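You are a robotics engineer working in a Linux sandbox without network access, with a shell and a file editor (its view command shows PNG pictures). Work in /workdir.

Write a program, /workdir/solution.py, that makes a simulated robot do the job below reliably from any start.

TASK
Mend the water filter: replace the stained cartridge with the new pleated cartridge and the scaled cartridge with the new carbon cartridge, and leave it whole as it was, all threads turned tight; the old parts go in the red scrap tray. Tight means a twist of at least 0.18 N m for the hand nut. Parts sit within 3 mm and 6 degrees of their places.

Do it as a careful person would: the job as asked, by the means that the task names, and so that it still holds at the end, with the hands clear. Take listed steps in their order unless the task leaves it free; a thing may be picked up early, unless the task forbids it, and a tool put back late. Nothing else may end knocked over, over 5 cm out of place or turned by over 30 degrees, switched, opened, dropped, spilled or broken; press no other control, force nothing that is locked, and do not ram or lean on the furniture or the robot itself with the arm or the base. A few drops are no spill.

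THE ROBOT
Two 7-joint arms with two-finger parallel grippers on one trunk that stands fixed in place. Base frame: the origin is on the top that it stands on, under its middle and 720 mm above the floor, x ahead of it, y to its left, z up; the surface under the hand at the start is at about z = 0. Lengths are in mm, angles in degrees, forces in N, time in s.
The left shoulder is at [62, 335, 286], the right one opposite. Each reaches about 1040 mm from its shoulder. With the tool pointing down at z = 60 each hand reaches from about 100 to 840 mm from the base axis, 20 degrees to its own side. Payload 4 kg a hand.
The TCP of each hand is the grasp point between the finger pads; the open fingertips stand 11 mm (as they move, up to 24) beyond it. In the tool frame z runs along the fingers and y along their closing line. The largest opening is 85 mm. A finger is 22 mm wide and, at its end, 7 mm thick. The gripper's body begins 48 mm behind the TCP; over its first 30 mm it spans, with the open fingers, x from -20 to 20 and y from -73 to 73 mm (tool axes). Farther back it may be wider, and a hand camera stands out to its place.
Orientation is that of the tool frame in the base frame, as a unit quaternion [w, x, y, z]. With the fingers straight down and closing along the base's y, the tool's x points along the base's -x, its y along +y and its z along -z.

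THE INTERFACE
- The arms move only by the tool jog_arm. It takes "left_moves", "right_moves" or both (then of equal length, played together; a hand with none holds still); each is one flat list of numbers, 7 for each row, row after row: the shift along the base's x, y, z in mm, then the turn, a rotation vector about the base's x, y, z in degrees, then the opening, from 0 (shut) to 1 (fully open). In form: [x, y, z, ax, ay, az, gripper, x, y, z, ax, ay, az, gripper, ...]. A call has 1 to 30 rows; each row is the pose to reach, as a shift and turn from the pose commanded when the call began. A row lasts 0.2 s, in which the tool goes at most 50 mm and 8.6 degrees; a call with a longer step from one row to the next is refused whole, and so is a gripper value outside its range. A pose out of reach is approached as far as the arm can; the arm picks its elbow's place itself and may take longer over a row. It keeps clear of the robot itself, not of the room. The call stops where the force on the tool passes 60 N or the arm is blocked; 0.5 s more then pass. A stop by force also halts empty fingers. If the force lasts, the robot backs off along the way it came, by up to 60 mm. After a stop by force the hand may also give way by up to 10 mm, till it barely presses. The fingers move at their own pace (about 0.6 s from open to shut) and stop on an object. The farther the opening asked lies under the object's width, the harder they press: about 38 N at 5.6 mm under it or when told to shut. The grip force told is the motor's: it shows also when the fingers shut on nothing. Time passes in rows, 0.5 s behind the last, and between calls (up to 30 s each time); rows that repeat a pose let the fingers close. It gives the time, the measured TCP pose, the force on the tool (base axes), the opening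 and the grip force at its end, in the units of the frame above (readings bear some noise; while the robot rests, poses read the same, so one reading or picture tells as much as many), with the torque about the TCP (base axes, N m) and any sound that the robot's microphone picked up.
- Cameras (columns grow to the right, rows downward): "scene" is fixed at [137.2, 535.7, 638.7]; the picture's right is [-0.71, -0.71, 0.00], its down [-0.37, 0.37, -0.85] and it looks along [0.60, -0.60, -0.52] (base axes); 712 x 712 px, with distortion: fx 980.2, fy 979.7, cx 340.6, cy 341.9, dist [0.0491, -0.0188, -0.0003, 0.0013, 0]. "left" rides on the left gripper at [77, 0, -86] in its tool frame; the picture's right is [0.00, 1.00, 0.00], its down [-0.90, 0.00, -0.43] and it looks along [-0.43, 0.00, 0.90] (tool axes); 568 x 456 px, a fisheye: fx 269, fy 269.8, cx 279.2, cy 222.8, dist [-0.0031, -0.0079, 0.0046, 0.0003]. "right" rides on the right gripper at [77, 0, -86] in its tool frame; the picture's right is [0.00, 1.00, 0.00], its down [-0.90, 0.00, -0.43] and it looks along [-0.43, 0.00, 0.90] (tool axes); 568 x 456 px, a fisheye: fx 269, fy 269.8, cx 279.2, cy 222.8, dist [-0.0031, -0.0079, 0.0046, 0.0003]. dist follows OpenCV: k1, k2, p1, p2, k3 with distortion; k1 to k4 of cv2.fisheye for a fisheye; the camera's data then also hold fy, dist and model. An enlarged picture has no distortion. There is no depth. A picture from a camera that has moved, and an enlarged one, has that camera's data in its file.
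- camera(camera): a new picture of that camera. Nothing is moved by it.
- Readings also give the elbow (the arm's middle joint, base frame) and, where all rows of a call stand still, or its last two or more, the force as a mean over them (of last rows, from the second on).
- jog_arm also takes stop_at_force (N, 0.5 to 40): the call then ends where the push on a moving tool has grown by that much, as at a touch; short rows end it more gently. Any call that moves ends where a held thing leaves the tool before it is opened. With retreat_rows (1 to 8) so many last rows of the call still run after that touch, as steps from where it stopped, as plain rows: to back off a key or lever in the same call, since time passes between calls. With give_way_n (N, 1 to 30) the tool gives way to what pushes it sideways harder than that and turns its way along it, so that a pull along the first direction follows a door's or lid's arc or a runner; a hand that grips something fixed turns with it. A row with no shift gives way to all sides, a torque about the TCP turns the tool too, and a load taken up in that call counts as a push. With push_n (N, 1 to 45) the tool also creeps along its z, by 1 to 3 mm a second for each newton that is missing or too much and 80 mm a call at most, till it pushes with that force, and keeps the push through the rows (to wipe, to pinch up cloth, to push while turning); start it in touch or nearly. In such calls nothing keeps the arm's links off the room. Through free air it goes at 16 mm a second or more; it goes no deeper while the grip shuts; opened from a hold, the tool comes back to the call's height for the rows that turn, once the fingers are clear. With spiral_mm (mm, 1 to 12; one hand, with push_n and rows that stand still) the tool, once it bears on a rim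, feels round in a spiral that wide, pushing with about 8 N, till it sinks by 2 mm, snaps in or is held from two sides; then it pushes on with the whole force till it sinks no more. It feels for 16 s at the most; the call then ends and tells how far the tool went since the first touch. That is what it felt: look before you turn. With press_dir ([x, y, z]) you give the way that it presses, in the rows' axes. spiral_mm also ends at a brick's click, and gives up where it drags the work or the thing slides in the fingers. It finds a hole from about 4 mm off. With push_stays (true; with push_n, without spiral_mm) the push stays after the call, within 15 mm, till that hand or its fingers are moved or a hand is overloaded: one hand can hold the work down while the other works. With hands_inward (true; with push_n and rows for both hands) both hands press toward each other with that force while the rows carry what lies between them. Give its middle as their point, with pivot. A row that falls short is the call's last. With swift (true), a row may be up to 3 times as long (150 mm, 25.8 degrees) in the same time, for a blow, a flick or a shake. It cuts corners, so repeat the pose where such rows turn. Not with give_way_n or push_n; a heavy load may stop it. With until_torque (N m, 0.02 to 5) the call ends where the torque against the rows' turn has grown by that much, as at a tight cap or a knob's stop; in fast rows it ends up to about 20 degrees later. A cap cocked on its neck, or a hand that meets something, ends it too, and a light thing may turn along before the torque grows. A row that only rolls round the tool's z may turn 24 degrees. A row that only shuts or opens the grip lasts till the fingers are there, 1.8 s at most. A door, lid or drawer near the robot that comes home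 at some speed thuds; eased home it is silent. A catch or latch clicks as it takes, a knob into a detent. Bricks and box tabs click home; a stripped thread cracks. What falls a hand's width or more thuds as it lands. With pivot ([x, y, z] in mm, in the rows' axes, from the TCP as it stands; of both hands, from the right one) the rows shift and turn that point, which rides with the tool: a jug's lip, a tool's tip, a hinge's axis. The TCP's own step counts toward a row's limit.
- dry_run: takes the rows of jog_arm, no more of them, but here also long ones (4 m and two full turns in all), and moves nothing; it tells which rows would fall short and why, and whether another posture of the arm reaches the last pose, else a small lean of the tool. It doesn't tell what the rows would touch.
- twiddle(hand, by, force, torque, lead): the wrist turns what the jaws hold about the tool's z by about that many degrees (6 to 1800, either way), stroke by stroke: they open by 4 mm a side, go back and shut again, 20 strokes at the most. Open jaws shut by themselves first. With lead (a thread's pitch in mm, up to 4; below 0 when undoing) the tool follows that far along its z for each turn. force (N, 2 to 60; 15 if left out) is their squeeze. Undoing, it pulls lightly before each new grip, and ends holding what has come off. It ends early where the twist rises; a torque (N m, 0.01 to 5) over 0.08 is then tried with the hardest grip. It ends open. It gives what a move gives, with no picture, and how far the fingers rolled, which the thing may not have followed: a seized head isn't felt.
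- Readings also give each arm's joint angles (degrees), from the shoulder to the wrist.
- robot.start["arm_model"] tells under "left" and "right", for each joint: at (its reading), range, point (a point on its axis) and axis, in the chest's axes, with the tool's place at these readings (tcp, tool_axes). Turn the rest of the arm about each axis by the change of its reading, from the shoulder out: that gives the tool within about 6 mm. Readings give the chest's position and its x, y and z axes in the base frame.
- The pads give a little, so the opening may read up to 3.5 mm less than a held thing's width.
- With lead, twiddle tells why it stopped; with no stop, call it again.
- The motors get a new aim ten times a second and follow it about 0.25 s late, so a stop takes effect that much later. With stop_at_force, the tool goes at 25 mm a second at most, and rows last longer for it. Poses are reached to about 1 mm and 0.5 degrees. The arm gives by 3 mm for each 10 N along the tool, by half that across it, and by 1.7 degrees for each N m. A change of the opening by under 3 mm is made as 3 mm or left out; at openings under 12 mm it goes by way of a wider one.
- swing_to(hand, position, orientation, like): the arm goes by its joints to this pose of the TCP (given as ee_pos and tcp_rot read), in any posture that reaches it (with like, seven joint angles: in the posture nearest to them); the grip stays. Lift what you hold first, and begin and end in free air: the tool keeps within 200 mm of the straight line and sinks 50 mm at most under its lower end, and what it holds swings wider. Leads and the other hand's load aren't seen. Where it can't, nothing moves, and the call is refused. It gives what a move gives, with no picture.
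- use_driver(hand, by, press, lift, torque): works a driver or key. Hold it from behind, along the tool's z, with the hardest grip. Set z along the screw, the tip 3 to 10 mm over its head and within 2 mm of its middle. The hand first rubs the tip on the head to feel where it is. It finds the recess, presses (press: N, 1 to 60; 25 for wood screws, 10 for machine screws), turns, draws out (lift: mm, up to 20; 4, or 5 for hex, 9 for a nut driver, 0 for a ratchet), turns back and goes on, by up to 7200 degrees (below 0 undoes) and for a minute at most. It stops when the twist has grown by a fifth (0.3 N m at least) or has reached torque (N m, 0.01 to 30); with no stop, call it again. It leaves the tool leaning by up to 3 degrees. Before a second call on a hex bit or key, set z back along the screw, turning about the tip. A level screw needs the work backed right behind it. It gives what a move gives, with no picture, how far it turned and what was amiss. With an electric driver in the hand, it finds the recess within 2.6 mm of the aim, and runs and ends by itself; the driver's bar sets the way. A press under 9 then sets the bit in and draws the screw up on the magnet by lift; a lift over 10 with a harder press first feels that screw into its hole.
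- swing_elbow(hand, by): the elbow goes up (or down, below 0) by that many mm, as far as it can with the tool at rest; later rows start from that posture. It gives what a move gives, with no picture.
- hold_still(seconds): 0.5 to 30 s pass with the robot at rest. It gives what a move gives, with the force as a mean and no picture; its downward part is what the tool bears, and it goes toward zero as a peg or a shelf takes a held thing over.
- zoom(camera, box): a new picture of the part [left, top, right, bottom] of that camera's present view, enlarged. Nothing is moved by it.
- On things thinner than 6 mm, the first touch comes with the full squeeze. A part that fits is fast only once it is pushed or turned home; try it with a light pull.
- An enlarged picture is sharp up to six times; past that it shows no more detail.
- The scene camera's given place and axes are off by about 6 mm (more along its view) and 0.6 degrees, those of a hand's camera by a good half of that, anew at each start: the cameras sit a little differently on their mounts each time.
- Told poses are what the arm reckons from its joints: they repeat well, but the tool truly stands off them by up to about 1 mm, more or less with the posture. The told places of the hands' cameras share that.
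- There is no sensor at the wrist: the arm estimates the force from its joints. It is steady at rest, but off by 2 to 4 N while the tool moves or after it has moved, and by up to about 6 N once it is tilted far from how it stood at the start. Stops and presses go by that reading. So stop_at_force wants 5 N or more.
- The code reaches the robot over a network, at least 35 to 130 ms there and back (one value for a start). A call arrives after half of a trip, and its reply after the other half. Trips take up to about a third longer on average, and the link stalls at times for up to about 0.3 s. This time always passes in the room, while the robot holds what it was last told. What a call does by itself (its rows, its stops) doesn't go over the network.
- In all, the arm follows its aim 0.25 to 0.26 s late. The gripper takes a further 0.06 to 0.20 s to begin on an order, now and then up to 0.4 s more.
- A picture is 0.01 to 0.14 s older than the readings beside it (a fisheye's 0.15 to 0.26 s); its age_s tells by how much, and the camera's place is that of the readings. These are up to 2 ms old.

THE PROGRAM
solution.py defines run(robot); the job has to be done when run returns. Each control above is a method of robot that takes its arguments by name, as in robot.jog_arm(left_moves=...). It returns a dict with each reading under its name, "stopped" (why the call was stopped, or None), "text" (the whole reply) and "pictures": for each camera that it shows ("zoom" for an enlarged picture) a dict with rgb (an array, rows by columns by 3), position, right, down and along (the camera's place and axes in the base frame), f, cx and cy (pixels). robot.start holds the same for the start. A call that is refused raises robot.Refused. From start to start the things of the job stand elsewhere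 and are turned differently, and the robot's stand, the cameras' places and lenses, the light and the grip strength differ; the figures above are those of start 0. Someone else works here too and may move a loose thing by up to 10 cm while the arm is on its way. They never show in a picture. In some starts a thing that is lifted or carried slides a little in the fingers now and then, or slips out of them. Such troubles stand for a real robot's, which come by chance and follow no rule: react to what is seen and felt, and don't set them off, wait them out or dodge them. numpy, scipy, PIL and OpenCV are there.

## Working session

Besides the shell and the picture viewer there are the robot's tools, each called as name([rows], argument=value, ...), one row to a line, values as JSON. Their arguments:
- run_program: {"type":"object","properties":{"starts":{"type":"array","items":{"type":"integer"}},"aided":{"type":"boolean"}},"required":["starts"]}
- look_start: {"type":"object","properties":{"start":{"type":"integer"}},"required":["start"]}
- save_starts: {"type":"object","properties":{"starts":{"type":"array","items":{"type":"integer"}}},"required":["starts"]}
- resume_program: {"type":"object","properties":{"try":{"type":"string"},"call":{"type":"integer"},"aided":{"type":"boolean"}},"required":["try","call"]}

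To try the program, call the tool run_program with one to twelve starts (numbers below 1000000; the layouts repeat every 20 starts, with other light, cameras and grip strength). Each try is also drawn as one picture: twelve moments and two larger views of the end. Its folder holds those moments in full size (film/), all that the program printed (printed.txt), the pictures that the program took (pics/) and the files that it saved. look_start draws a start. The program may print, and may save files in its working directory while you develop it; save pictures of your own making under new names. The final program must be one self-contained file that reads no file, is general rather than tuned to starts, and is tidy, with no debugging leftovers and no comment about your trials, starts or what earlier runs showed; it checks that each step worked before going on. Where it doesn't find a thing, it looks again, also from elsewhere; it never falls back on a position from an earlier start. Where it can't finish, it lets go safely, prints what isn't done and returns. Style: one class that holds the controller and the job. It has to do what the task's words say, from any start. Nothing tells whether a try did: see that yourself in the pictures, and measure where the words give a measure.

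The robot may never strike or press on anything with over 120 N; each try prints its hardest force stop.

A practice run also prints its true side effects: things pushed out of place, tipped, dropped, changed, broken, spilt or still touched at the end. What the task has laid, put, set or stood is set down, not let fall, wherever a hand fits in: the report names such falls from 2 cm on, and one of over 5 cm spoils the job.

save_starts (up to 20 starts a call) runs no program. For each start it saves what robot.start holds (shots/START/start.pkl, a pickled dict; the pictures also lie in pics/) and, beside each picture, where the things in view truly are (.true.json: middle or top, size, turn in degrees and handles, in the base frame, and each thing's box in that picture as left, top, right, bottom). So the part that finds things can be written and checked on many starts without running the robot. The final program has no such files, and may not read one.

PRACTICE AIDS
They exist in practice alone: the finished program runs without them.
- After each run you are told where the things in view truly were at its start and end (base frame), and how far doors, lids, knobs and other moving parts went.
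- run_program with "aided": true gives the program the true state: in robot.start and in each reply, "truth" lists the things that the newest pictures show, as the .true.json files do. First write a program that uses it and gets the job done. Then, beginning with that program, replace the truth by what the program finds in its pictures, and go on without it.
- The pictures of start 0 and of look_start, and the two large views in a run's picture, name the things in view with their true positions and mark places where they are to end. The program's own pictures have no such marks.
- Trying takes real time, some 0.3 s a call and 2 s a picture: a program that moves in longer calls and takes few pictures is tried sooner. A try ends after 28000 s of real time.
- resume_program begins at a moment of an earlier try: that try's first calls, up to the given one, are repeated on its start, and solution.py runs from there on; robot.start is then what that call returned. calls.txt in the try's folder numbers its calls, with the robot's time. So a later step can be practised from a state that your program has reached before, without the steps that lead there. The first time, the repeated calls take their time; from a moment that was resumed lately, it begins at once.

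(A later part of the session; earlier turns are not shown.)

```bash
cd /workdir; sed -n 830,1250p dev/main.py
```

```text
            axes /= np.linalg.norm(axes, axis=1, keepdims=True)
            centres[:, 2] = np.maximum(centres[:, 2], self.ground(centres[:, :2]) + self.stature(part, axes) - 6)
            scores = np.mean([self.match(view, part, centres, axes, 5 if spread > 2 else 1) for view in views], axis=0)
            best = np.argsort(-scores)[:10]
            centre, axis = centres[best].mean(axis=0), axes[best].mean(axis=0)
        return Record(centre=centre, axis=axis / np.linalg.norm(axis), score=scores[best].mean())

    def guess_poses(self, picture, centre, part):
        """The two best fits to one picture of a part that lies, leans or stands about."""
        view = self.edge_view(picture, centre, FIELD + part.height, part)
        steps = np.arange(-FIELD, FIELD + 1, 5)
        spots = centre + np.dstack(np.meshgrid(steps, steps)).reshape(-1, 2)
        for taken in [other.xy for other in self.loose_parts(part) if not other.fallen] + [self.rod]:
            spots = spots[np.linalg.norm(spots - taken, axis=1) > part.radius + 5]
        leans = [frame(head, 90)[:, 2] for head in range(0, 180, 10)]
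        leans += [frame(head, 130)[:, 2] for head in range(0, 360, 15)]
        sets = [(np.c_[spots, self.ground(spots) + self.stature(part, axis)], axis)
                for axis in leans + [UP] * (not part.colour)]
        if not part.colour:
            sets.append((np.array([[*self.rod, z + part.height / 2] for z in np.arange(part.seat, ROD_TIP, 4)]), UP))
        sets = [(centres, np.tile(axis, (len(centres), 1))) for centres, axis in sets]
        scores = np.concatenate([self.match(view, part, *poses, 5) for poses in sets])
        centres, axes = map(np.vstack, zip(*sets))
        scores *= self.wall_distance(centres) > 10
        for _ in range(2):
            fit = max((self.refine([view], part, centres[i], axes[i]) for i in np.argsort(-scores)[:8]), key=by_score)
            if fit.score > FAINT:
                yield fit
            scores *= np.linalg.norm(centres[:, :2] - fit.centre[:2], axis=1) > 20 + part.height / 2

    def confirm(self, picture, part, guess, expected):
        """A part's pose from views of it from two more sides. Of its two ends, the one
        that is expected to be its top has the benefit of the doubt."""
        xy, half = guess.centre[:2], 50 + part.height / 2
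        way = guess.axis[:2] if abs(guess.axis[2]) < 0.9 else unit(bearing(xy) + 90)
        pictures = [self.overlook(xy, half + 20, side * 200 * way / np.linalg.norm(way)) for side in (-1, 1)]
        views = [self.edge_view(each, xy, 2 * half, part) for each in [picture, *pictures] if each]
        fits = [self.refine(views, part, guess.centre, end * guess.axis) for end in (1, -1)]
        found = max(fits, key=lambda fit: fit.score * (1 + 0.05 * fit.axis @ expected))
        if not part.rings[2:] and found.axis[2] < 0:
            found.axis *= -1
        return found

    def find_standing(self, picture, centre, part):
        """The pose of a coloured part that sits on the rod or stands on either end, or None."""
        if np.linalg.norm(part.xy - self.rod) < 40:
            base = self.rest(part)
            found = self.measure_top(picture, part, self.rod, base, 5)
            if found and found.score > 0.5:
                return Record(centre=np.array([*self.rod, base + part.height / 2]), axis=UP, score=found.score)
        found = self.search(picture, centre, FIELD, part.radius, BOARD_TOP + part.height, part.colour, part)
        base = self.footing(found.xy)[1]
        found = self.measure_top(picture, part, found.xy, base, 10)
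        if not found or found.score < 0.5:
            return None
        boss = part.rings[2:] and self.measure(picture, found.xy, 3, [(part.rings[2][0], base + part.height)])
        return Record(centre=np.array([*found.xy, base + part.height / 2]), axis=-UP if boss else UP,
                      score=found.score)

    def sightings(self, part, expected):
        """Poses that a part may have, from near its last place outward."""
        for picture, centre in self.scan(part.xy):
            standing = part.colour and self.find_standing(picture, centre, part)
            if standing:
                yield standing
            for guess in self.guess_poses(picture, centre, part):
                yield self.confirm(picture, part, guess, expected)

    def locate(self, part, expected=0 * UP):
        """Finds a part that may be on the rod, or standing or lying anywhere near its last place."""
        part.place, part.fallen = "lost", None
        found = Record(score=0.0)
        for sighting in self.sightings(part, expected):
            found = max(found, sighting, key=by_score)
            if found.score > CLEAR:
                break
        if found.score < FAINT:
            raise RuntimeError(f"the {part.name} is not to be found")
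        part.xy, part.fallen = found.centre[:2], None if found.axis[2] > 0.99 else found
        part.place, part.base = self.footing(part.xy)
        if not part.fallen and np.linalg.norm(part.xy - self.rod) < 12:
            part.place, part.base = "rod", max(found.centre[2] - part.height / 2, part.seat)

    def fit_lens(self, sightings):
        """Fits the camera's mount and the rod's place to rings (radius, height) that were seen."""
        def misfit(values):
            errors = [values[:3] / 4, values[3:6] / 0.4]
            for picture, (radius, level), pixels, doubt in sightings:
                model = self.project(picture, circles(values[6:], [radius], level, AROUND[::2]), values[:6])[0]
                errors.append((model - pixels).ravel() * (picture["position"][2] - level) / picture["f"] / doubt)
            return np.concatenate(errors)

        fit = least_squares(misfit, [*self.lens, *self.rod], loss="soft_l1")
        self.lens, self.rod = fit.x[:6], fit.x[6:]

    def calibrate(self):
        """Works out how the camera sits on the hand from views of the filter from all round."""
        def sighting(picture, ring, found, doubt):
            points = circles(found.xy, [found.radius], ring[1], AROUND[::2])
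            return picture, ring, self.project(picture, points)[0], doubt

        rims, tips = [], []
        for turn, back, height in ((0, 70, 260), (-100, 70, 215), (100, 70, 215), (0, 70, 215), (0, 0, 215)):
            head = bearing(self.rod) + turn
            self.move([*(self.rod - back * unit(head)), height], head, 0)
            picture, rim = self.sight_foot(18)
            rims.append(sighting(picture, FOOT_RIM, rim, 0.8 if back else 4.0))
        self.fit_lens(rims)
        for picture, *_ in rims:
            tip = self.measure(picture, self.rod, 5, TIP_RINGS)
            tips += [sighting(picture, TIP_RINGS[0], tip, 0.4)] if tip else []
        if len(tips) < 4:
            raise LookupError("the tip of the rod is not to be seen")
        self.fit_lens(rims + tips)

    # ---------------------------------------------------------------- handling

    @staticmethod
    def rest(part):
        """How high a part comes to rest when it is put on the rod."""
        return THREAD_START if part.colour is BLACK else part.seat

    def reach(self, xy, height):
        if self.lower(xy, height):
            raise LookupError("the hand met something on its way down")

    def approach(self, part, goal):
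        """Looks at a part closely and brings the open fingers down round it."""
        if part.place == "rod":
            part.xy = self.rod
        starts = (self.turning_holds(part) if part.fallen
                  else self.holds(part, part.place, part.xy, part.base, Grip(part.tilt, part.grip, 2 * part.radius, False)))
        hold = self.hold = self.plan(part, starts, goal)[0]
        self.shunned.append(hold)      # unless the fingers get there
        self.rise(SWING)
        self.open_round()
        self.swing([*hold.look[:2], SWING], hold.head, hold.tilt, hold.branch)
        self.reach(hold.look[:2], hold.look[2])
        if part.place == "rod":
            hold.point[:2] = self.sight_rod()
        elif part.fallen:
            part.place = "lost"      # to be looked for again unless it is gripped
        else:
            found = self.sight_part(part, part.xy, part.base, 15)
            if not found:
                part.place = "lost"
                raise LookupError(f"the {part.name} is not where it was")
            hold.point[:2] = found.xy
        self.settle(np.array([*hold.point[:2], hold.look[2] - 10]), hold.head, hold.tilt)
        self.reach(hold.point[:2], hold.point[2])
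        self.settle(hold.point, hold.head, hold.tilt)
        self.shunned.pop()

    def pick(self, part, goal):
        self.approach(part, goal)
        if part.place == "rod" and part.colour is BLACK:
            self.unscrew(part)
        self.close_on(part)
        step = 12 if part.place == "rod" else 25
        self.held, part.place, part.fallen, part.missed = part, "hand", None, []
        self.rise(part.aloft, step)
        self.blocked = 0.0

    def put(self, part, goal):
        self.rise(part.aloft, 12)
        point, head, tilt = self.stance()
        start = Record(point=point, head=head, tilt=tilt, end=self.hold.end, cost=0.0,
                       branch=np.sign(self.now["left_joint angles"][5]))
        start.angles = self.joints(point, head, tilt, start.branch)[0]
        hold = self.hold = self.plan(part, [start], goal)[1]
        if goal == "rod":
            self.thread_on(part, hold)
        else:
            self.set_down(part, hold)
        self.held, part.place, part.xy = None, "lost", self.pose()[0][:2]
        self.open_round(10 if goal == "tray" else PLAY)
        self.rise(hold.look[2], 15)
        if goal == "rod":
            self.move(hold.look, hold.head, hold.tilt)
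            if np.linalg.norm(self.sight_rod() - part.xy) > 10:
                raise LookupError(f"the {part.name} has missed the rod")
            self.press_home(part, self.rest(part))
        else:
            self.locate(part, frame(hold.head, hold.tilt) @ hold.end.axis if hold.end.axis else UP)

    def press_home(self, part, level):
        """Presses on a part with the fingertips, one on each side of the rod, and feels how high it sits."""
        point, head, tilt = self.stance()
        over = part.height + FINGERTIP @ unit(tilt)
        self.settle(np.array([*self.rod, point[2]]), head, tilt)
        self.set_fingers(24)
        touched = self.lower(self.rod, level + over + 14) or self.lower(self.rod, level + over - 10, step=2.5)
        base = self.felt = self.pose()[0][2] - over
        self.rise(point[2], 15)
        self.open_round()
        part.place, part.base = "rod" if touched else "lost", level
        if abs(base - level) > 2.5:
            part.base = max(base, part.seat)
            raise LookupError(f"the {part.name} sits {base - level:.0f} mm off its seat")

    def set_down(self, part, hold):
        """Lowers the held part till it touches. A touch that comes early by the same height
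        at two places shows that the part has slid that far in the fingers."""
        xy, level = hold.point[:2], hold.point[2]
        near = [top for x, y, radius, top in map(self.bulk, self.loose_parts())
                if np.linalg.norm(xy - [x, y]) < radius + 150]
        self.shunned.append(hold)      # unless the part gets there
        self.move([*xy, part.aloft], hold.head, hold.tilt, step=25)
        self.move([*xy, max([TRAY_RIM + 15, *near]) + 15 + max(part.grip, hold.end.grip)], step=25)
        if not self.lower(xy, level + 10):
            self.lower(xy, level - 12, step=2)
        before, self.blocked = self.blocked, self.pose()[0][2] - level
        if self.blocked > 14 and abs(self.blocked - before) > 3:
            raise LookupError(f"something is in the way of the {part.name}")
        self.shunned.pop()

    def thread_on(self, part, hold):
        """Brings the held part over the rod and slides it down to its seat."""
        aside = 52 if "cartridge" in part.name else 80
        self.move([*(self.rod - aside * unit(hold.head)), part.aloft], hold.head, hold.tilt, step=25)
        xy, point = self.sight_rod(), self.pose()[0]
        found = "cartridge" in part.name and self.sight_part(part, point[:2], point[2] - part.grip, 8)
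        if found and found.support > 0.65:
            xy = xy + point[:2] - found.xy
        self.settle(np.array([*xy, part.aloft]), hold.head, hold.tilt)
        level = part.grip + self.rest(part)
        self.lower(xy, level - 6, step=2.5)
        for angle in (0, 180, 90, 270):
            height = self.pose()[0][2]
            if height < level + 2:
                return
            if height < level + 10:      # on the edge of its seat, unless it has slid in the fingers
                self.move([*(xy + 1.2 * unit(angle)), height + 2])
            else:
                self.call("jog_arm", left_moves=[0.0] * 7, push_n=10, spiral_mm=4, press_dir=[0, 0, -1])
            self.lower(self.pose()[0][:2], level - 6, step=2.5)
        if self.pose()[0][2] > level + 10:
            raise LookupError(f"the {part.name} does not go home on the rod")

    def half_turn(self, nut, way, **options):
        """Spins the nut down (way 1) or up (way -1) its thread. Tells why that stopped, if it did."""
        self.settle(np.array([*self.rod, nut.base + nut.grip]), bearing(self.rod) + 85 * way, 0)
        reply = self.call("twiddle", hand="left", by=180 * way, lead=PITCH * way, **options)
        nut.base = np.clip(nut.base - way * PITCH / 2, nut.seat, THREAD_START)
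        return reply["stopped"] or ""

    def wrench(self, nut, start, angle):
        """Turns the nut anticlockwise from a heading while pressing the filter down, so that it
        cannot turn along. Gives the twist that the nut bore at the end."""
        level = nut.base + nut.grip + 1
        self.settle(np.array([*self.rod, level]), bearing(self.rod) + start, 0)
        self.close_on(nut)
        count = int(abs(angle) / 4) + 1
        rows = [float(v) for i in range(1, count + 1) for v in (0, 0, 0, 0, 0, angle * i / count, 0)]
        strained = self.call("jog_arm", left_moves=rows, push_n=12)["left_moment"][2]
        self.open_round()
        twist = strained - self.now["left_moment"][2]
        self.rise(level + 12)
        return twist

    def unscrew(self, nut):
        if nut.base < THREAD_START:
            self.wrench(nut, 0, 60)
        for _ in range(20):
            stop = self.half_turn(nut, -1)
            if "come off" in stop:
                return
            if "hold nothing" in stop:
                break
        raise LookupError("the hand nut does not come off")

    def fasten(self):
        """Runs the nut down its thread and turns it on, each stroke from where the last one ended,
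        till the twist has been felt three times."""
        nut = self.parts["hand nut"]
        self.approach(nut, "rod")
        for _ in range(18):
            if self.half_turn(nut, 1, torque=0.2):
                break
        felt = 0
        for start in range(75, -75, -15):
            felt += self.wrench(nut, start, -15) > TIGHT
            if felt == 3:
                self.rise(ROD_TIP + 45)
                self.press_home(nut, nut.seat)
                self.tight = True
                return
        raise LookupError("the hand nut is not getting tight")

    # ----------------------------------------------------------------- the job

    def take_stock(self):
        """Puts the idle arm out of the way and finds the board and all that is on it."""
        self.swing_joints("right", [557, -197, 892], frame(15, 80), [15, 0, 0, 40, 0, 60, 0])
        pictures = self.survey()
        self.map_board(pictures)
        rod = self.search_board(pictures, *FOOT_RIM, WHITE)
        trays = [tray for tray in map(self.find_tray, pictures) if tray]
        if rod is None or not trays:
            raise LookupError("the filter or the tray is not to be seen")
        self.rod, self.tray = rod, min(trays, key=lambda tray: tray.distance)
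        for part in self.parts.values():
            if part.place == "lost":
                xy = self.search_board(pictures, part.radius, BOARD_TOP + part.height, part.colour, spared=part)
                part.xy = self.outline.mean(axis=0) if xy is None else xy
                if xy is None:
                    self.locate(part)
                else:
                    part.place, part.base = self.footing(xy)

    def tell_apart(self):
        """Sees which of the old cartridges is the upper one; the new ones take the same seats."""
        picture, _ = next(self.scan(self.rod))
        stained, scaled = (self.parts[name] for name in OLD)
        tones = self.sample(picture, circles(self.rod, [11, 14, 17], scaled.seat + scaled.height, AROUND))[0]
        if np.median(self.likeness(tones, stained.colour)) > np.median(self.likeness(tones, scaled.colour)):
            scaled.base, stained.base = stained.base, scaled.base
        for old, new in zip((stained, scaled), NEW):
            old.seat = self.parts[new].seat = old.base

    def arrived(self, part, goal):
        if goal == "board":
            return part.place == goal and not part.fallen and np.linalg.norm(part.xy - self.rod) > 100
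        return part.place == goal

    def carry(self, part, goal):
        self.pick(part, goal)
        self.put(part, goal)

    def bring(self, part, goal):
        """Takes a part from wherever it is to the board, the tray or the rod. One that has fallen,
        or sits badly on the rod, is first stood on the board to be gripped afresh."""
        if part.place == goal == "rod":
            self.carry(part, "board")
        for _ in range(7):
            if self.arrived(part, goal):
                return
            self.carry(part, "board" if part.fallen else goal)
        raise LookupError(f"the {part.name} does not stay where it is put")

    def withdraw(self):
        """Puts down what the hand holds and lifts the hand clear."""
        if self.held:
            self.put(self.held, "board")
        if self.now["left_opening"] < 45:
            self.set_fingers(55)
        try:
            self.rise(SWING)
        except LookupError:      # the wrist is at its limit
            self.move([*self.pose()[0][:2], SWING], tilt=10, slack=60)

    def recover(self):
        """Empties the hand and finds again what may have been moved or dropped."""
        self.withdraw()
        if self.rod is not None:
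            self.locate_filter()
            for part in self.parts.values():
                if part.place == "lost":
                    self.locate(part)

    def persist(self, step, *arguments):
        for attempt in range(TRIES):
            try:
                if attempt:
                    self.recover()
                return step(*arguments)
            except LookupError as mishap:
                trouble = mishap
                print(f"Trying again: {mishap}.")
        raise RuntimeError(trouble)

    def mend(self):
        cover, old, new = ([self.parts[name] for name in names] for names in (COVER, OLD, NEW))
        self.persist(self.take_stock)
        self.persist(self.calibrate)
        for part in cover:
            self.persist(self.bring, part, "board")
        self.persist(self.tell_apart)
        for part in sorted(old, key=lambda part: -part.seat):
            self.persist(self.bring, part, "tray")
        for part in sorted(new, key=lambda part: part.seat) + cover[::-1]:
            self.persist(self.bring, part, "rod")
        self.persist(self.fasten)
        for part in old:
            self.persist(self.locate, part)
            self.persist(self.bring, part, "tray")

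    def let_go(self):
        """Leaves the hand empty and clear. What cannot be stood on the board is lowered where it is."""
        for _ in range(3):
            with suppress(LookupError, RuntimeError):
                return self.withdraw()
        with suppress(LookupError):
            self.lower(self.pose()[0][:2], 10)
        self.held = None
        with suppress(LookupError):
            self.set_fingers(FULL_OPENING)
            self.withdraw()

    def undone(self):
        """What is still missing for the job to be done."""
        missing = [f"the {name} is not in the tray" for name in OLD if self.parts[name].place != "tray"]
        missing += [f"the {name} is not in its place" for name in NEW + COVER if self.parts[name].place != "rod"]
        return missing + ["the hand nut has not been tightened"] * (not self.tight)

    def run(self):
        try:
            self.mend()
        except RuntimeError as trouble:
            print(f"Giving up: {trouble}.")
        finally:
            self.let_go()
        print(f"Not done: {'; '.join(self.undone())}." if self.undone() else "The filter is mended.")


def run(robot):
    FilterJob(robot).run()
```

```bash
cd /workdir; cat dev/wrap.py dev/drop.py dev/build.sh dev/lg.sh dev/ed.py; cat dev/offline.py; ls; ls tries* | tail -30
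```

```text
# ---- development wrapper
import pickle, time, traceback
np.set_printoptions(precision=2, suppress=True, linewidth=200)
class Dev(FilterJob):
    def __init__(s, robot):
        s.n = 0; s.log = []; s.T = {}; s.t0 = time.time(); s.out = open('log.txt', 'w'); s.rel = None; s.npic = 0; s.twists = []; s.presses = []; s.felt = 0; s.tilt0 = 0; s.task = None
        s.rng = np.random.default_rng(int(abs(robot.start['left_ee_pos'][0] * 1000 + robot.start['pictures']['left']['f'] * 10)))
        super().__init__(robot); s.note(robot.start)
    def say(s, *a):
        print(s.n, *a, file=s.out, flush=True)
    def note(s, r):
        for t in r.get('truth', []) or []:
            if 'centre' in t: s.T[t['name']] = dict(t, n=s.n)
    def tr(s, name):
        t = s.T.get(name)
        return '' if not t else 'T%s z%s tilt%s yaw%s%s' % (t['centre'][:2], t['foot_top_z'], t['tilt'], t['yaw'], '' if t['n'] == s.n else ' (old)')
    def call(s, control, **a):
        s.n += 1; held = s.held; before = s.now.get('text')
        try: return super().call(control, **a)
        finally:
            r = l = s.now; s.note(r)
            if 'leant' in r['text'] or 'press of' in r['text']: print('LEANT', s.n, control)
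            if 'heard' in r['text']: s.say('HEARD', s.n, r['text'].split('heard')[1][:20].split('\n')[0], held and held.name, s.pose()[0].round(), held and s.tr(held.name))
            if control not in ('zoom', 'camera'):
                p, h, t = s.stance()
                extra = ' | '.join(x[:160] for x in r['text'].split('\n') if not x.startswith(('right', 'chest', 'left_', 'left j', 'clock', 'stopped', 'truth')))
                s.say('  ', control, {k: v for k, v in a.items() if k not in ('left_moves', 'right_moves', 'hand', 'position', 'orientation', 'like')} or '', 't%.0f/%.0f' % (l['clock'], time.time() - s.t0), p.round(1), 'h%.0f t%.1f' % (h, t), 'F', l['left_ft_force'], 'Mz', l['left_moment'][2], 'op', l['left_opening'], 'J', np.round(l['left_joint angles']).astype(int), (r['stopped'] or '')[:100], extra[:300], s.tr(held.name) if held else '')
                T = held and s.T.get(held.name)
                if T and T['n'] == s.n and s.held:
                    rel = np.r_[(T['centre'] - p) @ s.pose()[1], T['tilt']]
                    if s.rel is not None and (np.abs(rel - s.rel)[:3].max() > 2.2 or (abs(rel[3] - s.rel[3]) > 2.5 and s.hold.end[0] == s.hold.tilt and abs(t - s.tilt0) < 3)): s.say('SLIDE', s.n, held.name, p.round(), (rel - s.rel).round(1), (r['stopped'] or '')[:12])
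                    s.rel = rel; s.tilt0 = t
                elif not s.held: s.rel = None
    def shoot(s, points=None):
        p = super().shoot(points); s.npic += 1; p['k'] = s.npic; return p
    def keep(s, kind, picture, **k):
        s.log.append(dict(kind=kind, n=s.n, k=picture['k'], lens=s.lens.copy(), board=s.board_colour, held=s.held and s.held.name, pose=s.pose(), T=dict(s.T), **k))
    def measure(s, picture, guess, reach, rings, colour=None, lobes=0):
        r = super().measure(picture, guess, reach, rings, colour, lobes)
        s.keep('measure', picture, guess=np.array(guess), reach=reach, rings=rings, colour=colour, lobes=lobes, result=r and vars(r))
        s.say('MEASURE', np.round(rings[0], 1), 'guess', np.round(guess, 1), r and 'xy %s r %.2f sup %.2f sc %.2f' % (r.xy, r.radius, r.support, r.score))
        return r
    def search(s, picture, centre, half, radius, *a):
        r = super().search(picture, centre, half, radius, *a); s.say('SEARCH', picture['k'], radius, r.xy, 'sc %.2f' % r.score); return r
    def state(s):
        return {k: getattr(s, k) for k in ('lens', 'board_colour', 'outline', 'rod', 'tray', 'parts', 'walls')}
    def overlook(s, xy, *a):
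        p = super().overlook(xy, *a)
        if p: s.keep('overlook', p, centre=np.array(xy), args=a, sought=getattr(s, 'sought', None), state=pickle.loads(pickle.dumps(s.state())))
        return p
    def confirm(s, picture, part, g, e):
        s.say('GUESS', picture['k'], part.name, g.centre, g.axis, 'sc %.2f' % g.score, s.tr(part.name))
        r = super().confirm(picture, part, g, e); s.say('FALLEN', part.name, r.centre, r.axis, 'sc %.2f' % r.score, s.tr(part.name)); return r
    def press_home(s, part, level):
        try: super().press_home(part, level)
        finally: s.say('PRESSED', part.name, '%.1f' % (s.felt - level), s.tr(part.name)); s.presses.append(round(float(s.felt - level), 1))
    def sight_part(s, part, *a):
        r = super().sight_part(part, *a); s.say('PART', part.name, part.place, 'hand', s.pose()[0].round(1), s.tr(part.name)); return r
    def locate(s, part, *a):
        s.sought = part.name
        try: super().locate(part, *a)
        finally: s.sought = None
        s.say('LOCATED', part.name, part.place, part.xy, part.base, part.fallen and part.fallen.axis, s.tr(part.name))
    def sight_rod(s, *a, **k):
        r = super().sight_rod(*a, **k); s.say('ROD', s.rod, s.tr('water filter foot')); return r
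    def take_stock(s):
        super().take_stock()
        s.say('STOCK board', s.board_colour, s.outline.round().ravel(), 'rod', s.rod, 'tray', s.tray, [(p.xy, s.tr(p.name)) for p in s.parts.values() if p.place == 'board'])
    def calibrate(s):
        super().calibrate(); s.say('LENS', s.lens, s.rod)
    def wrench(s, *a):
        r = super().wrench(*a); s.twists.append(round(r, 2)); s.say('TWIST', r, s.tr('hand nut'), s.tr('water filter foot')); return r
    def thread_on(s, part, hold):
        super().thread_on(part, hold); s.say('SEATED', part.name, '%.1f' % (s.pose()[0][2] - part.grip), s.tr(part.name))
    def persist(s, step, *a):
        s.task = (a[0].name, *a[1:]) if a else step.__name__
        s.say('=====', s.task); super().persist(step, *a)
        if STOP == s.task: raise RuntimeError('stop')
    def recover(s):
        s.say('RECOVER'); super().recover()
def run(robot):
    job = globals().get('Test', Dev)(robot)
    try: job.run()
    except Exception as e:
        print('EXC', job.n, repr(e)); job.say(traceback.format_exc())
        try: job.shoot(); job.call('camera', camera='scene'); job.say(job.T)
        except Exception: pass
    pickle.dump(job.log, open('log.pkl', 'wb')); print('calls', job.n, 'clock', job.now['clock'], 'real', int(time.time() - job.t0), 'twists', job.twists, 'presses', job.presses)
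class Test(Dev):
    """the whole job, with the fingers opened at a random moment of some carries"""
    DROPS = {"filter bowl": 0.45, "hand nut": 0.3, "sealing collar": 0.3}
    budget = 2; due = None
    def carry(s, *a):
        if s.n > 800: raise RuntimeError('too many calls')
        super().carry(*a)
    def put(s, part, goal):
        upright = s.hold.end.tilt == s.hold.tilt and not s.hold.end.axis
        if s.budget and upright and s.rng.random() < s.DROPS.get(part.name, 0.3):
            s.budget -= 1
            point, head, tilt = s.stance()
            start = Record(point=point, head=head, tilt=tilt, end=s.hold.end, cost=0.0, branch=np.sign(s.now["left_joint angles"][5]))
            start.angles = s.joints(point, head, tilt, start.branch)[0]
            b = s.plan(part, [start], goal)[1]; k = s.rng.uniform(0.1, 1)
            s.move([*(point + k * (b.point - point))[:2], point[2]], head + k * (b.head - head), tilt + s.rng.uniform(-6, 6), slack=100)
            print('DROP', s.n, part.name, s.pose()[0].round())
            s.held, part.place, part.xy = None, "lost", s.pose()[0][:2]
            s.open_round(6); s.call('hold_still', seconds=2)
            raise LookupError('dropped')
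        super().put(part, goal)
    def locate(s, part, *a):
        try: super().locate(part, *a)
        finally:
            t = s.T.get(part.name)
            if part.fallen or part.place == 'lost' or t['tilt'] > 8 or np.linalg.norm(part.xy - t['centre'][:2]) > 5:
                print('  at', s.n, part.name, part.place, part.xy.round(), part.fallen and part.fallen.axis.round(1), 'T', np.round(t['centre']).astype(int), t['tilt'])
#!/bin/bash
cd /workdir; { cat dev/main.py dev/wrap.py $2; echo "STOP = ${1:-None}"; } > solution.py; python3 -c "import ast;ast.parse(open('solution.py').read())"
#!/bin/bash
# lg.sh RUN FROM TO [width]
awk -v a=$2 -v b=$3 '$1+0>=a && $1+0<=b' /workdir/runs/$1/log.txt | sed "s/stopped in row[^T]*\(T\[\|$\)/STOP \1/; s/{'stop_at_force': 8.0}/g/; s/ t[0-9]*\/[0-9]* / /; s/  */ /g; s/jog_arm/jog/; s/ Mz [-0-9.]*//; s/\.0\([],]\)/\1/g" | cut -c1-${4:-190}
import re
s=open('/workdir/dev/main.py').read()
def rep(a,b,n=1):
    global s
    assert s.count(a)==n,(s.count(a),a); s=s.replace(a,b)
def method(name,new):
    """replace a whole method"""
    global s
    m=re.search(r'^(    @staticmethod\n)?    def %s\(.*?(?=^    def |^    @staticmethod|^    # ---|^def |^\n\ndef )'%name,s,re.S|re.M); assert m,name
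    s=s[:m.start()]+(new.strip('\n')+'\n\n' if new.strip() else '')+s[m.end():]
def save():
    import ast; ast.parse(s); open('/workdir/dev/main.py','w').write(s)
import sys,json,glob,pickle,time,cv2; sys.path.insert(0,'/workdir/dev')
import numpy as np, main
from main import *
np.set_printoptions(precision=2,suppress=True,linewidth=200)
def truth(s):
    T={}
    for f in glob.glob(f'/workdir/shots/{s%20}/pics/*.true.json'):
        for t in json.load(open(f))['things']:
            if 'centre' in t: T[t['name']]=t
    return T
def job(s):
    d=pickle.load(open(f'/workdir/shots/{s%20}/start.pkl','rb'))
    return FilterJob(Record(start=d))
def tones(p):
    p=dict(p); r,g,b=np.moveaxis(np.log(p['rgb'].astype(np.float32)+6),2,0); p['tones']=np.dstack([r-g,b-g,(r+g+b)/3]); return p
def load(f):
    p=json.load(open(f[:-4]+'.json')); p['rgb']=cv2.imread(f)[...,::-1].copy(); return tones(p)
def mock(s):
    j=job(s); T=truth(s); j.rod=np.array(T['hand nut']['centre'][:2]); A=j.rod[0]>400
    j.tray=Record(xy=j.rod+([190,0] if A else [0,190]),angle=0 if A else 90)
    for n,p in j.parts.items():
        if p.place=='lost': p.xy=np.array(T[n]['centre'][:2]); p.place='board'; p.base=8.0
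    ax=3.0*np.arange(-173,174); x,y=np.meshgrid(520+ax,ax); c=j.rod+([0,-50] if A else [50,0]); h=(350,180) if A else (180,350)
    j.room=Record(x=x,y=y,free=np.maximum(0,np.minimum(h[0]-abs(x-c[0]),h[1]-abs(y-c[1]))))
    j.outline=c+np.array([[1,1],[1,-1],[-1,-1],[-1,1]])*h
    W=[]
    for a,b in zip(j.outline,np.roll(j.outline,1,axis=0)):
        out=(a+b)/2-c; out/=np.linalg.norm(out); busy=out[0]>.5 or out[1]*(-1 if A else 1)>.5
        for away,slope in ((15,57),(190,90)) if busy else ((400,90),):
            up,inw=unit(slope); W.append([*(-inw*out),up,inw*(a@out+away)])
    j.walls=np.array(W)
    return j
def files(d):
    return sorted((f for f in glob.glob(d+'/pics/*.png') if not f.split('/')[-1].startswith('000')),key=lambda f:int(f.split('/')[-1].split('_')[0]))
def episodes(d):
    """(job, part, [(picture, record)]) for each look and the side views that follow it"""
    s=int(d.split('start')[1]); fs=files(d); out=[]
    for r in pickle.load(open(d+'/log.pkl','rb')):
        if r['kind']!='overlook' or not r.get('sought'): continue
        if not r['args']:
            j=mock(s); vars(j).update(r['state'])
            for p in j.parts.values():
                for k,v in vars(job0.parts[p.name]).items():
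                    if k not in ('place','xy','base','fallen','seat'): setattr(p,k,v)
            out.append((j,j.parts[r['sought']],[]))
        r['file']=fs[r['k']-1]; out[-1][2].append(r)
    return out
job0=job(0)
dev
pics
runs
shots
solution.py
start0
tmpls: cannot access 'tries*': No such file or directory
```

```bash
cd /workdir; ls runs | tail -14; grep -E "=====|LOCATED|FALLEN|RECOVER" runs/026*start60/log.txt | head -60 | cut -c1-200; cat runs/026*start60/printed.txt | head -40
```

```text
025_start55
025_start56
026_start60
026_start61
026_start62
026_start63
026_start64
026_start65
026_start69
026_start72
026_start73
026_start75
026_start77
026_start78
0 ===== take_stock
7 ===== calibrate
18 ===== ('hand nut', 'board')
84 RECOVER
90 LOCATED hand nut board [544.69 -75.72] 8.0 [-0. -0. -1.] T[545.0, -77.0] z[8.0, 28.0] tilt180 yaw113.0
117 FALLEN hand nut [459.76 -97.51  26.43] [0.99 0.17 0.02] sc 0.33 T[460.0, -97.0] z[4.0, 48.0] tilt90 yaw-78.0
123 FALLEN hand nut [ 704.33 -235.08   25.86] [-0.01 -0.94  0.34] sc 0.30 T[460.0, -97.0] z[4.0, 48.0] tilt90 yaw-78.0
133 FALLEN hand nut [294.65 124.69  24.24] [ 1.    0.04 -0.04] sc 0.16 T[460.0, -97.0] z[4.0, 48.0] tilt90 yaw-78.0
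137 FALLEN hand nut [381.67 -13.43  16.91] [-0.1   0.27  0.96] sc 0.11 T[460.0, -97.0] z[4.0, 48.0] tilt90 yaw-78.0
143 FALLEN hand nut [ 292.04 -194.64   20.14] [1.   0.08 0.04] sc 0.15 T[460.0, -97.0] z[4.0, 48.0] tilt90 yaw-78.0
147 FALLEN hand nut [ 292.56 -125.56   20.38] [1.   0.06 0.05] sc 0.16 T[460.0, -97.0] z[4.0, 48.0] tilt90 yaw-78.0
153 FALLEN hand nut [ 306.82 -209.97   23.24] [ 0.01  1.   -0.01] sc 0.19 T[460.0, -97.0] z[4.0, 48.0] tilt90 yaw-78.0
157 FALLEN hand nut [ 293.1  -126.67   22.83] [ 1.    0.06 -0.01] sc 0.16 T[460.0, -97.0] z[4.0, 48.0] tilt90 yaw-78.0
163 FALLEN hand nut [ 461.77 -223.2    17.82] [ 0.02 -1.   -0.06] sc 0.23 T[460.0, -97.0] z[4.0, 48.0] tilt90 yaw-78.0
167 FALLEN hand nut [ 571.87 -232.24   25.09] [ 0.04 -0.97  0.26] sc 0.17 T[460.0, -97.0] z[4.0, 48.0] tilt90 yaw-78.0
173 FALLEN hand nut [ 746.72 -226.91   15.1 ] [-0.02  0.98 -0.19] sc 0.21 T[460.0, -97.0] z[4.0, 48.0] tilt90 yaw-78.0
177 FALLEN hand nut [ 462.   -223.39   17.96] [ 0.02 -1.   -0.  ] sc 0.20 T[460.0, -97.0] z[4.0, 48.0] tilt90 yaw-78.0
177 LOCATED hand nut board [459.76 -97.51] 8.0 [0.99 0.17 0.02] T[460.0, -97.0] z[4.0, 48.0] tilt90 yaw-78.0
201 FALLEN hand nut [450.69 -99.23  27.83] [1.   0.   0.03] sc 0.34 T[451.0, -99.0] z[4.0, 48.0] tilt90 yaw-91.0
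213 FALLEN hand nut [294.6  126.18  22.19] [ 1.   -0.04 -0.04] sc 0.17 T[451.0, -99.0] z[4.0, 48.0] tilt90 yaw-91.0
219 FALLEN hand nut [ 292.66 -119.81   20.35] [1.   0.07 0.06] sc 0.17 T[451.0, -99.0] z[4.0, 48.0] tilt90 yaw-91.0
223 FALLEN hand nut [ 292.71 -158.05   20.34] [1.   0.08 0.05] sc 0.15 T[451.0, -99.0] z[4.0, 48.0] tilt90 yaw-91.0
229 FALLEN hand nut [ 306.84 -209.5    22.77] [ 0.03  1.   -0.01] sc 0.17 T[451.0, -99.0] z[4.0, 48.0] tilt90 yaw-91.0
233 FALLEN hand nut [ 381.22 -210.     23.1 ] [ 0.05  1.   -0.  ] sc 0.16 T[451.0, -99.0] z[4.0, 48.0] tilt90 yaw-91.0
239 FALLEN hand nut [ 462.04 -223.56   17.59] [ 0.02 -1.   -0.06] sc 0.23 T[451.0, -99.0] z[4.0, 48.0] tilt90 yaw-91.0
243 FALLEN hand nut [ 572.1  -235.7    22.02] [-0.01  0.92 -0.4 ] sc 0.16 T[451.0, -99.0] z[4.0, 48.0] tilt90 yaw-91.0
249 FALLEN hand nut [ 743.31 -221.93   15.37] [ 0.   -0.99  0.17] sc 0.21 T[451.0, -99.0] z[4.0, 48.0] tilt90 yaw-91.0
253 FALLEN hand nut [ 464.35 -225.6    18.54] [-0.04  0.99 -0.1 ] sc 0.19 T[451.0, -99.0] z[4.0, 48.0] tilt90 yaw-91.0
253 LOCATED hand nut board [450.69 -99.23] 8.0 [1.   0.   0.03] T[451.0, -99.0] z[4.0, 48.0] tilt90 yaw-91.0
276 FALLEN hand nut [449.84 -99.2   27.07] [ 1.   -0.01  0.02] sc 0.32 T[450.0, -99.0] z[4.0, 48.0] tilt90 yaw-92.0
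288 FALLEN hand nut [293.82 127.26  22.81] [ 1.    0.04 -0.04] sc 0.17 T[450.0, -99.0] z[4.0, 48.0] tilt90 yaw-92.0
294 FALLEN hand nut [ 290.66 -122.94   25.62] [ 0.99 -0.06  0.09] sc 0.15 T[450.0, -99.0] z[4.0, 48.0] tilt90 yaw-92.0
298 FALLEN hand nut [293.33 -80.7   20.07] [ 1.   -0.    0.02] sc 0.14 T[450.0, -99.0] z[4.0, 48.0] tilt90 yaw-92.0
304 FALLEN hand nut [ 355.7  -209.55   22.48] [ 0.02  1.   -0.01] sc 0.15 T[450.0, -99.0] z[4.0, 48.0] tilt90 yaw-92.0
308 FALLEN hand nut [ 421.8  -210.03   25.22] [ 0.01  1.   -0.01] sc 0.15 T[450.0, -99.0] z[4.0, 48.0] tilt90 yaw-92.0
314 FALLEN hand nut [ 461.68 -223.55   17.57] [ 0.   -1.   -0.07] sc 0.22 T[450.0, -99.0] z[4.0, 48.0] tilt90 yaw-92.0
320 FALLEN hand nut [ 462.56 -221.4    21.19] [ 0.   -1.    0.06] sc 0.20 T[450.0, -99.0] z[4.0, 48.0] tilt90 yaw-92.0
324 FALLEN hand nut [ 705.14 -242.72   31.5 ] [ 0.04 -0.99 -0.12] sc 0.23 T[450.0, -99.0] z[4.0, 48.0] tilt90 yaw-92.0
324 LOCATED hand nut board [449.84 -99.2 ] 8.0 [ 1.   -0.01  0.02] T[450.0, -99.0] z[4.0, 48.0] tilt90 yaw-92.0
348 FALLEN hand nut [450.98 -99.32  28.49] [ 1.   -0.09  0.03] sc 0.31 T[451.0, -100.0] z[4.0, 48.0] tilt90 yaw-94.0
354 FALLEN hand nut [ 704.23 -234.95   26.52] [-0.   -0.94  0.35] sc 0.27 T[451.0, -100.0] z[4.0, 48.0] tilt90 yaw-94.0
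364 FALLEN hand nut [294.96 124.93  22.1 ] [ 1.   -0.04 -0.05] sc 0.17 T[451.0, -100.0] z[4.0, 48.0] tilt90 yaw-94.0
370 FALLEN hand nut [ 292.89 -122.47   20.31] [1.   0.08 0.05] sc 0.16 T[451.0, -100.0] z[4.0, 48.0] tilt90 yaw-94.0
374 FALLEN hand nut [ 292.18 -196.69   20.12] [1.   0.07 0.04] sc 0.16 T[451.0, -100.0] z[4.0, 48.0] tilt90 yaw-94.0
380 FALLEN hand nut [ 307.11 -212.31   20.62] [ 0.01  1.   -0.01] sc 0.17 T[451.0, -100.0] z[4.0, 48.0] tilt90 yaw-94.0
384 FALLEN hand nut [ 419.65 -209.28   26.18] [ 0.    1.   -0.01] sc 0.15 T[451.0, -100.0] z[4.0, 48.0] tilt90 yaw-94.0
390 FALLEN hand nut [ 461.68 -223.02   18.59] [ 0.   -1.   -0.06] sc 0.22 T[451.0, -100.0] z[4.0, 48.0] tilt90 yaw-94.0
394 FALLEN hand nut [ 505.48 -223.09   17.83] [ 0.02 -1.   -0.06] sc 0.17 T[451.0, -100.0] z[4.0, 48.0] tilt90 yaw-94.0
400 FALLEN hand nut [ 762.24 -221.87   14.32] [ 0.01 -0.98  0.18] sc 0.22 T[451.0, -100.0] z[4.0, 48.0] tilt90 yaw-94.0
404 FALLEN hand nut [ 463.   -223.55   18.19] [ 0.01 -1.   -0.01] sc 0.20 T[451.0, -100.0] z[4.0, 48.0] tilt90 yaw-94.0
404 LOCATED hand nut board [450.98 -99.32] 8.0 [ 1.   -0.09  0.03] T[451.0, -100.0] z[4.0, 48.0] tilt90 yaw-94.0
430 FALLEN hand nut [449.67 -99.26  26.69] [1.   0.01 0.02] sc 0.33 T[450.0, -99.0] z[3.0, 47.0] tilt90 yaw-92.0
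444 FALLEN hand nut [ 292.58 -120.03   20.27] [1.   0.04 0.06] sc 0.16 T[450.0, -99.0] z[3.0, 47.0] tilt90 yaw-92.0
448 FALLEN hand nut [292.8  -16.84  20.02] [1.   0.01 0.03] sc 0.14 T[450.0, -99.0] z[3.0, 47.0] tilt90 yaw-92.0
454 FALLEN hand nut [ 417.45 -212.54   22.77] [-0.01  1.   -0.01] sc 0.13 T[450.0, -99.0] z[3.0, 47.0] tilt90 yaw-92.0
458 FALLEN hand nut [ 378.41 -208.88   21.69] [-0.    1.   -0.02] sc 0.15 T[450.0, -99.0] z[3.0, 47.0] tilt90 yaw-92.0
464 FALLEN hand nut [ 367.95 -210.78   21.29] [0.   1.   0.07] sc 0.15 T[450.0, -99.0] z[3.0, 47.0] tilt90 yaw-92.0
468 FALLEN hand nut [ 461.91 -223.95   16.86] [ 0.02 -1.   -0.05] sc 0.21 T[450.0, -99.0] z[3.0, 47.0] tilt90 yaw-92.0
474 FALLEN hand nut [ 463.62 -223.34   18.14] [ 0.   -1.   -0.01] sc 0.19 T[450.0, -99.0] z[3.0, 47.0] tilt90 yaw-92.0
478 FALLEN hand nut [ 705.55 -244.7    28.07] [ 0.04 -1.    0.02] sc 0.24 T[450.0, -99.0] z[3.0, 47.0] tilt90 yaw-92.0
DROP 82 hand nut [564. -30. 212.]
Trying again: dropped.
  at 90 hand nut board [545. -76.] [-0. -0. -1.] T [545 -77  18] 180
  at 177 hand nut board [460. -98.] [1.  0.2 0. ] T [460 -97  26] 90
  at 253 hand nut board [451. -99.] [1. 0. 0.] T [451 -99  26] 90
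  at 324 hand nut board [450. -99.] [ 1. -0.  0.] T [450 -99  26] 90
  at 404 hand nut board [451. -99.] [ 1.  -0.1  0. ] T [ 451 -100   26] 90
  at 478 hand nut board [450. -99.] [1. 0. 0.] T [450 -99  25] 90
  at 550 hand nut board [450. -99.] [ 1.  -0.1  0. ] T [451 -99  25] 90
  at 625 hand nut board [ 451. -100.] [ 1. -0.  0.] T [451 -99  25] 90
Trying again: the hand nut does not stay where it is put.
  at 707 hand nut board [451. -99.] [ 1. -0.  0.] T [452 -98  26] 90
  at 785 hand nut board [450. -99.] [ 1. -0.  0.] T [450 -99  26] 90
  at 861 hand nut board [451. -99.] [ 1. -0.  0.] T [451 -98  26] 90
Giving up: too many calls.
Not done: the stained cartridge is not in the tray; the scaled cartridge is not in the tray; the new pleated cartridge is not in its place; the new carbon cartridge is not in its place; the hand nut is not in its place; the hand nut has not been tightened.
calls 861 clock 2222.9 real 2184 twists [-0.03] presses []
```

```bash
cd /workdir; cat tmp/t_op.py; cat tmp/t_plan.py; cat dev/pics.py
```

```text
import sys; sys.path.insert(0,'/workdir/dev')
from bowlset import *
for j,p,rs in episodes('/workdir/runs/023_start5'):
    t=rs[0]['T'].get(p.name)
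    if p.colour and len(rs)>1:
        pics=[load(r['file']) for r in rs]; gs=list(j.guess_poses(pics[0],rs[0]['centre'],p)); q=pics[1:]; j.overlook=lambda *a:q.pop(0)
        f=j.confirm(pics[0],p,gs[0],0*UP); views=[j.edge_view(x,f.centre[:2],150,p) for x in pics]
        print(p.name,t['centre'],[(g.centre.round(),round(g.score,2)) for g in gs],f.centre.round(1),f.axis,round(f.score,2),'rev %.2f'%j.refine(views,p,f.centre,-f.axis).score)
for i,c in enumerate(cases()):
    if c['tilt']<30: continue
    j,p=setup(c); j.room=mock(int(c['run'].split('start')[1])).room
    p.xy=c['centre'][:2]; p.fallen=Record(centre=c['centre'],axis=c['axis']/np.linalg.norm(c['axis'])); p.place,p.base=j.footing(p.xy)
    try: a,b=j.plan(p,j.turning_holds(p),'board'); print(i,'%.0f'%a.cost,end=' | ')
    except RuntimeError: print(i,'NONE',end=' | ')
import sys; sys.path.insert(0,'dev')
from offline import *
steps = [("hand nut", "board"), ("sealing collar", "board"), ("filter bowl", "board"),("scaled cartridge", "tray"), ("stained cartridge", "tray"),("new pleated cartridge", "rod"), ("new carbon cartridge", "rod"),("filter bowl", "rod"), ("sealing collar", "rod"), ("hand nut", "rod")]
for s in range(20):
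    j=mock(s); t=time.time(); out=[]; new=[p.xy.astype(int).tolist() for p in j.parts.values() if p.place=='board']; park=[]
    for n,g in steps:
        p=j.parts[n]
        if p.place=='rod': p.xy=j.rod
        try: a,b=j.plan(p,j.holds(p,p.place,p.xy,p.base,Grip(p.tilt,p.grip,2*p.radius,False)),g)
        except RuntimeError as e: print(s,e); break
        out.append('%.1f'%max(a.cost,b.cost)); p.xy,p.base,p.place=b.point[:2],b.point[2]-p.grip,g
        if g=='board': park.append(p.xy.astype(int).tolist())
    print(s,' '.join(out),'new',new,'park',park,'%.1fs'%(time.time()-t))
import sys,glob
# usage: pics.py RUN k1 k2 ... -> file names of the k-th pictures taken by the program
fs=sorted((f for f in glob.glob(f'/workdir/runs/{sys.argv[1]}/pics/*.png') if not f.split('/')[-1].startswith('000')),key=lambda f:int(f.split('/')[-1].split('_')[0]))
print(' '.join(fs[int(k)-1] for k in sys.argv[2:]))
```

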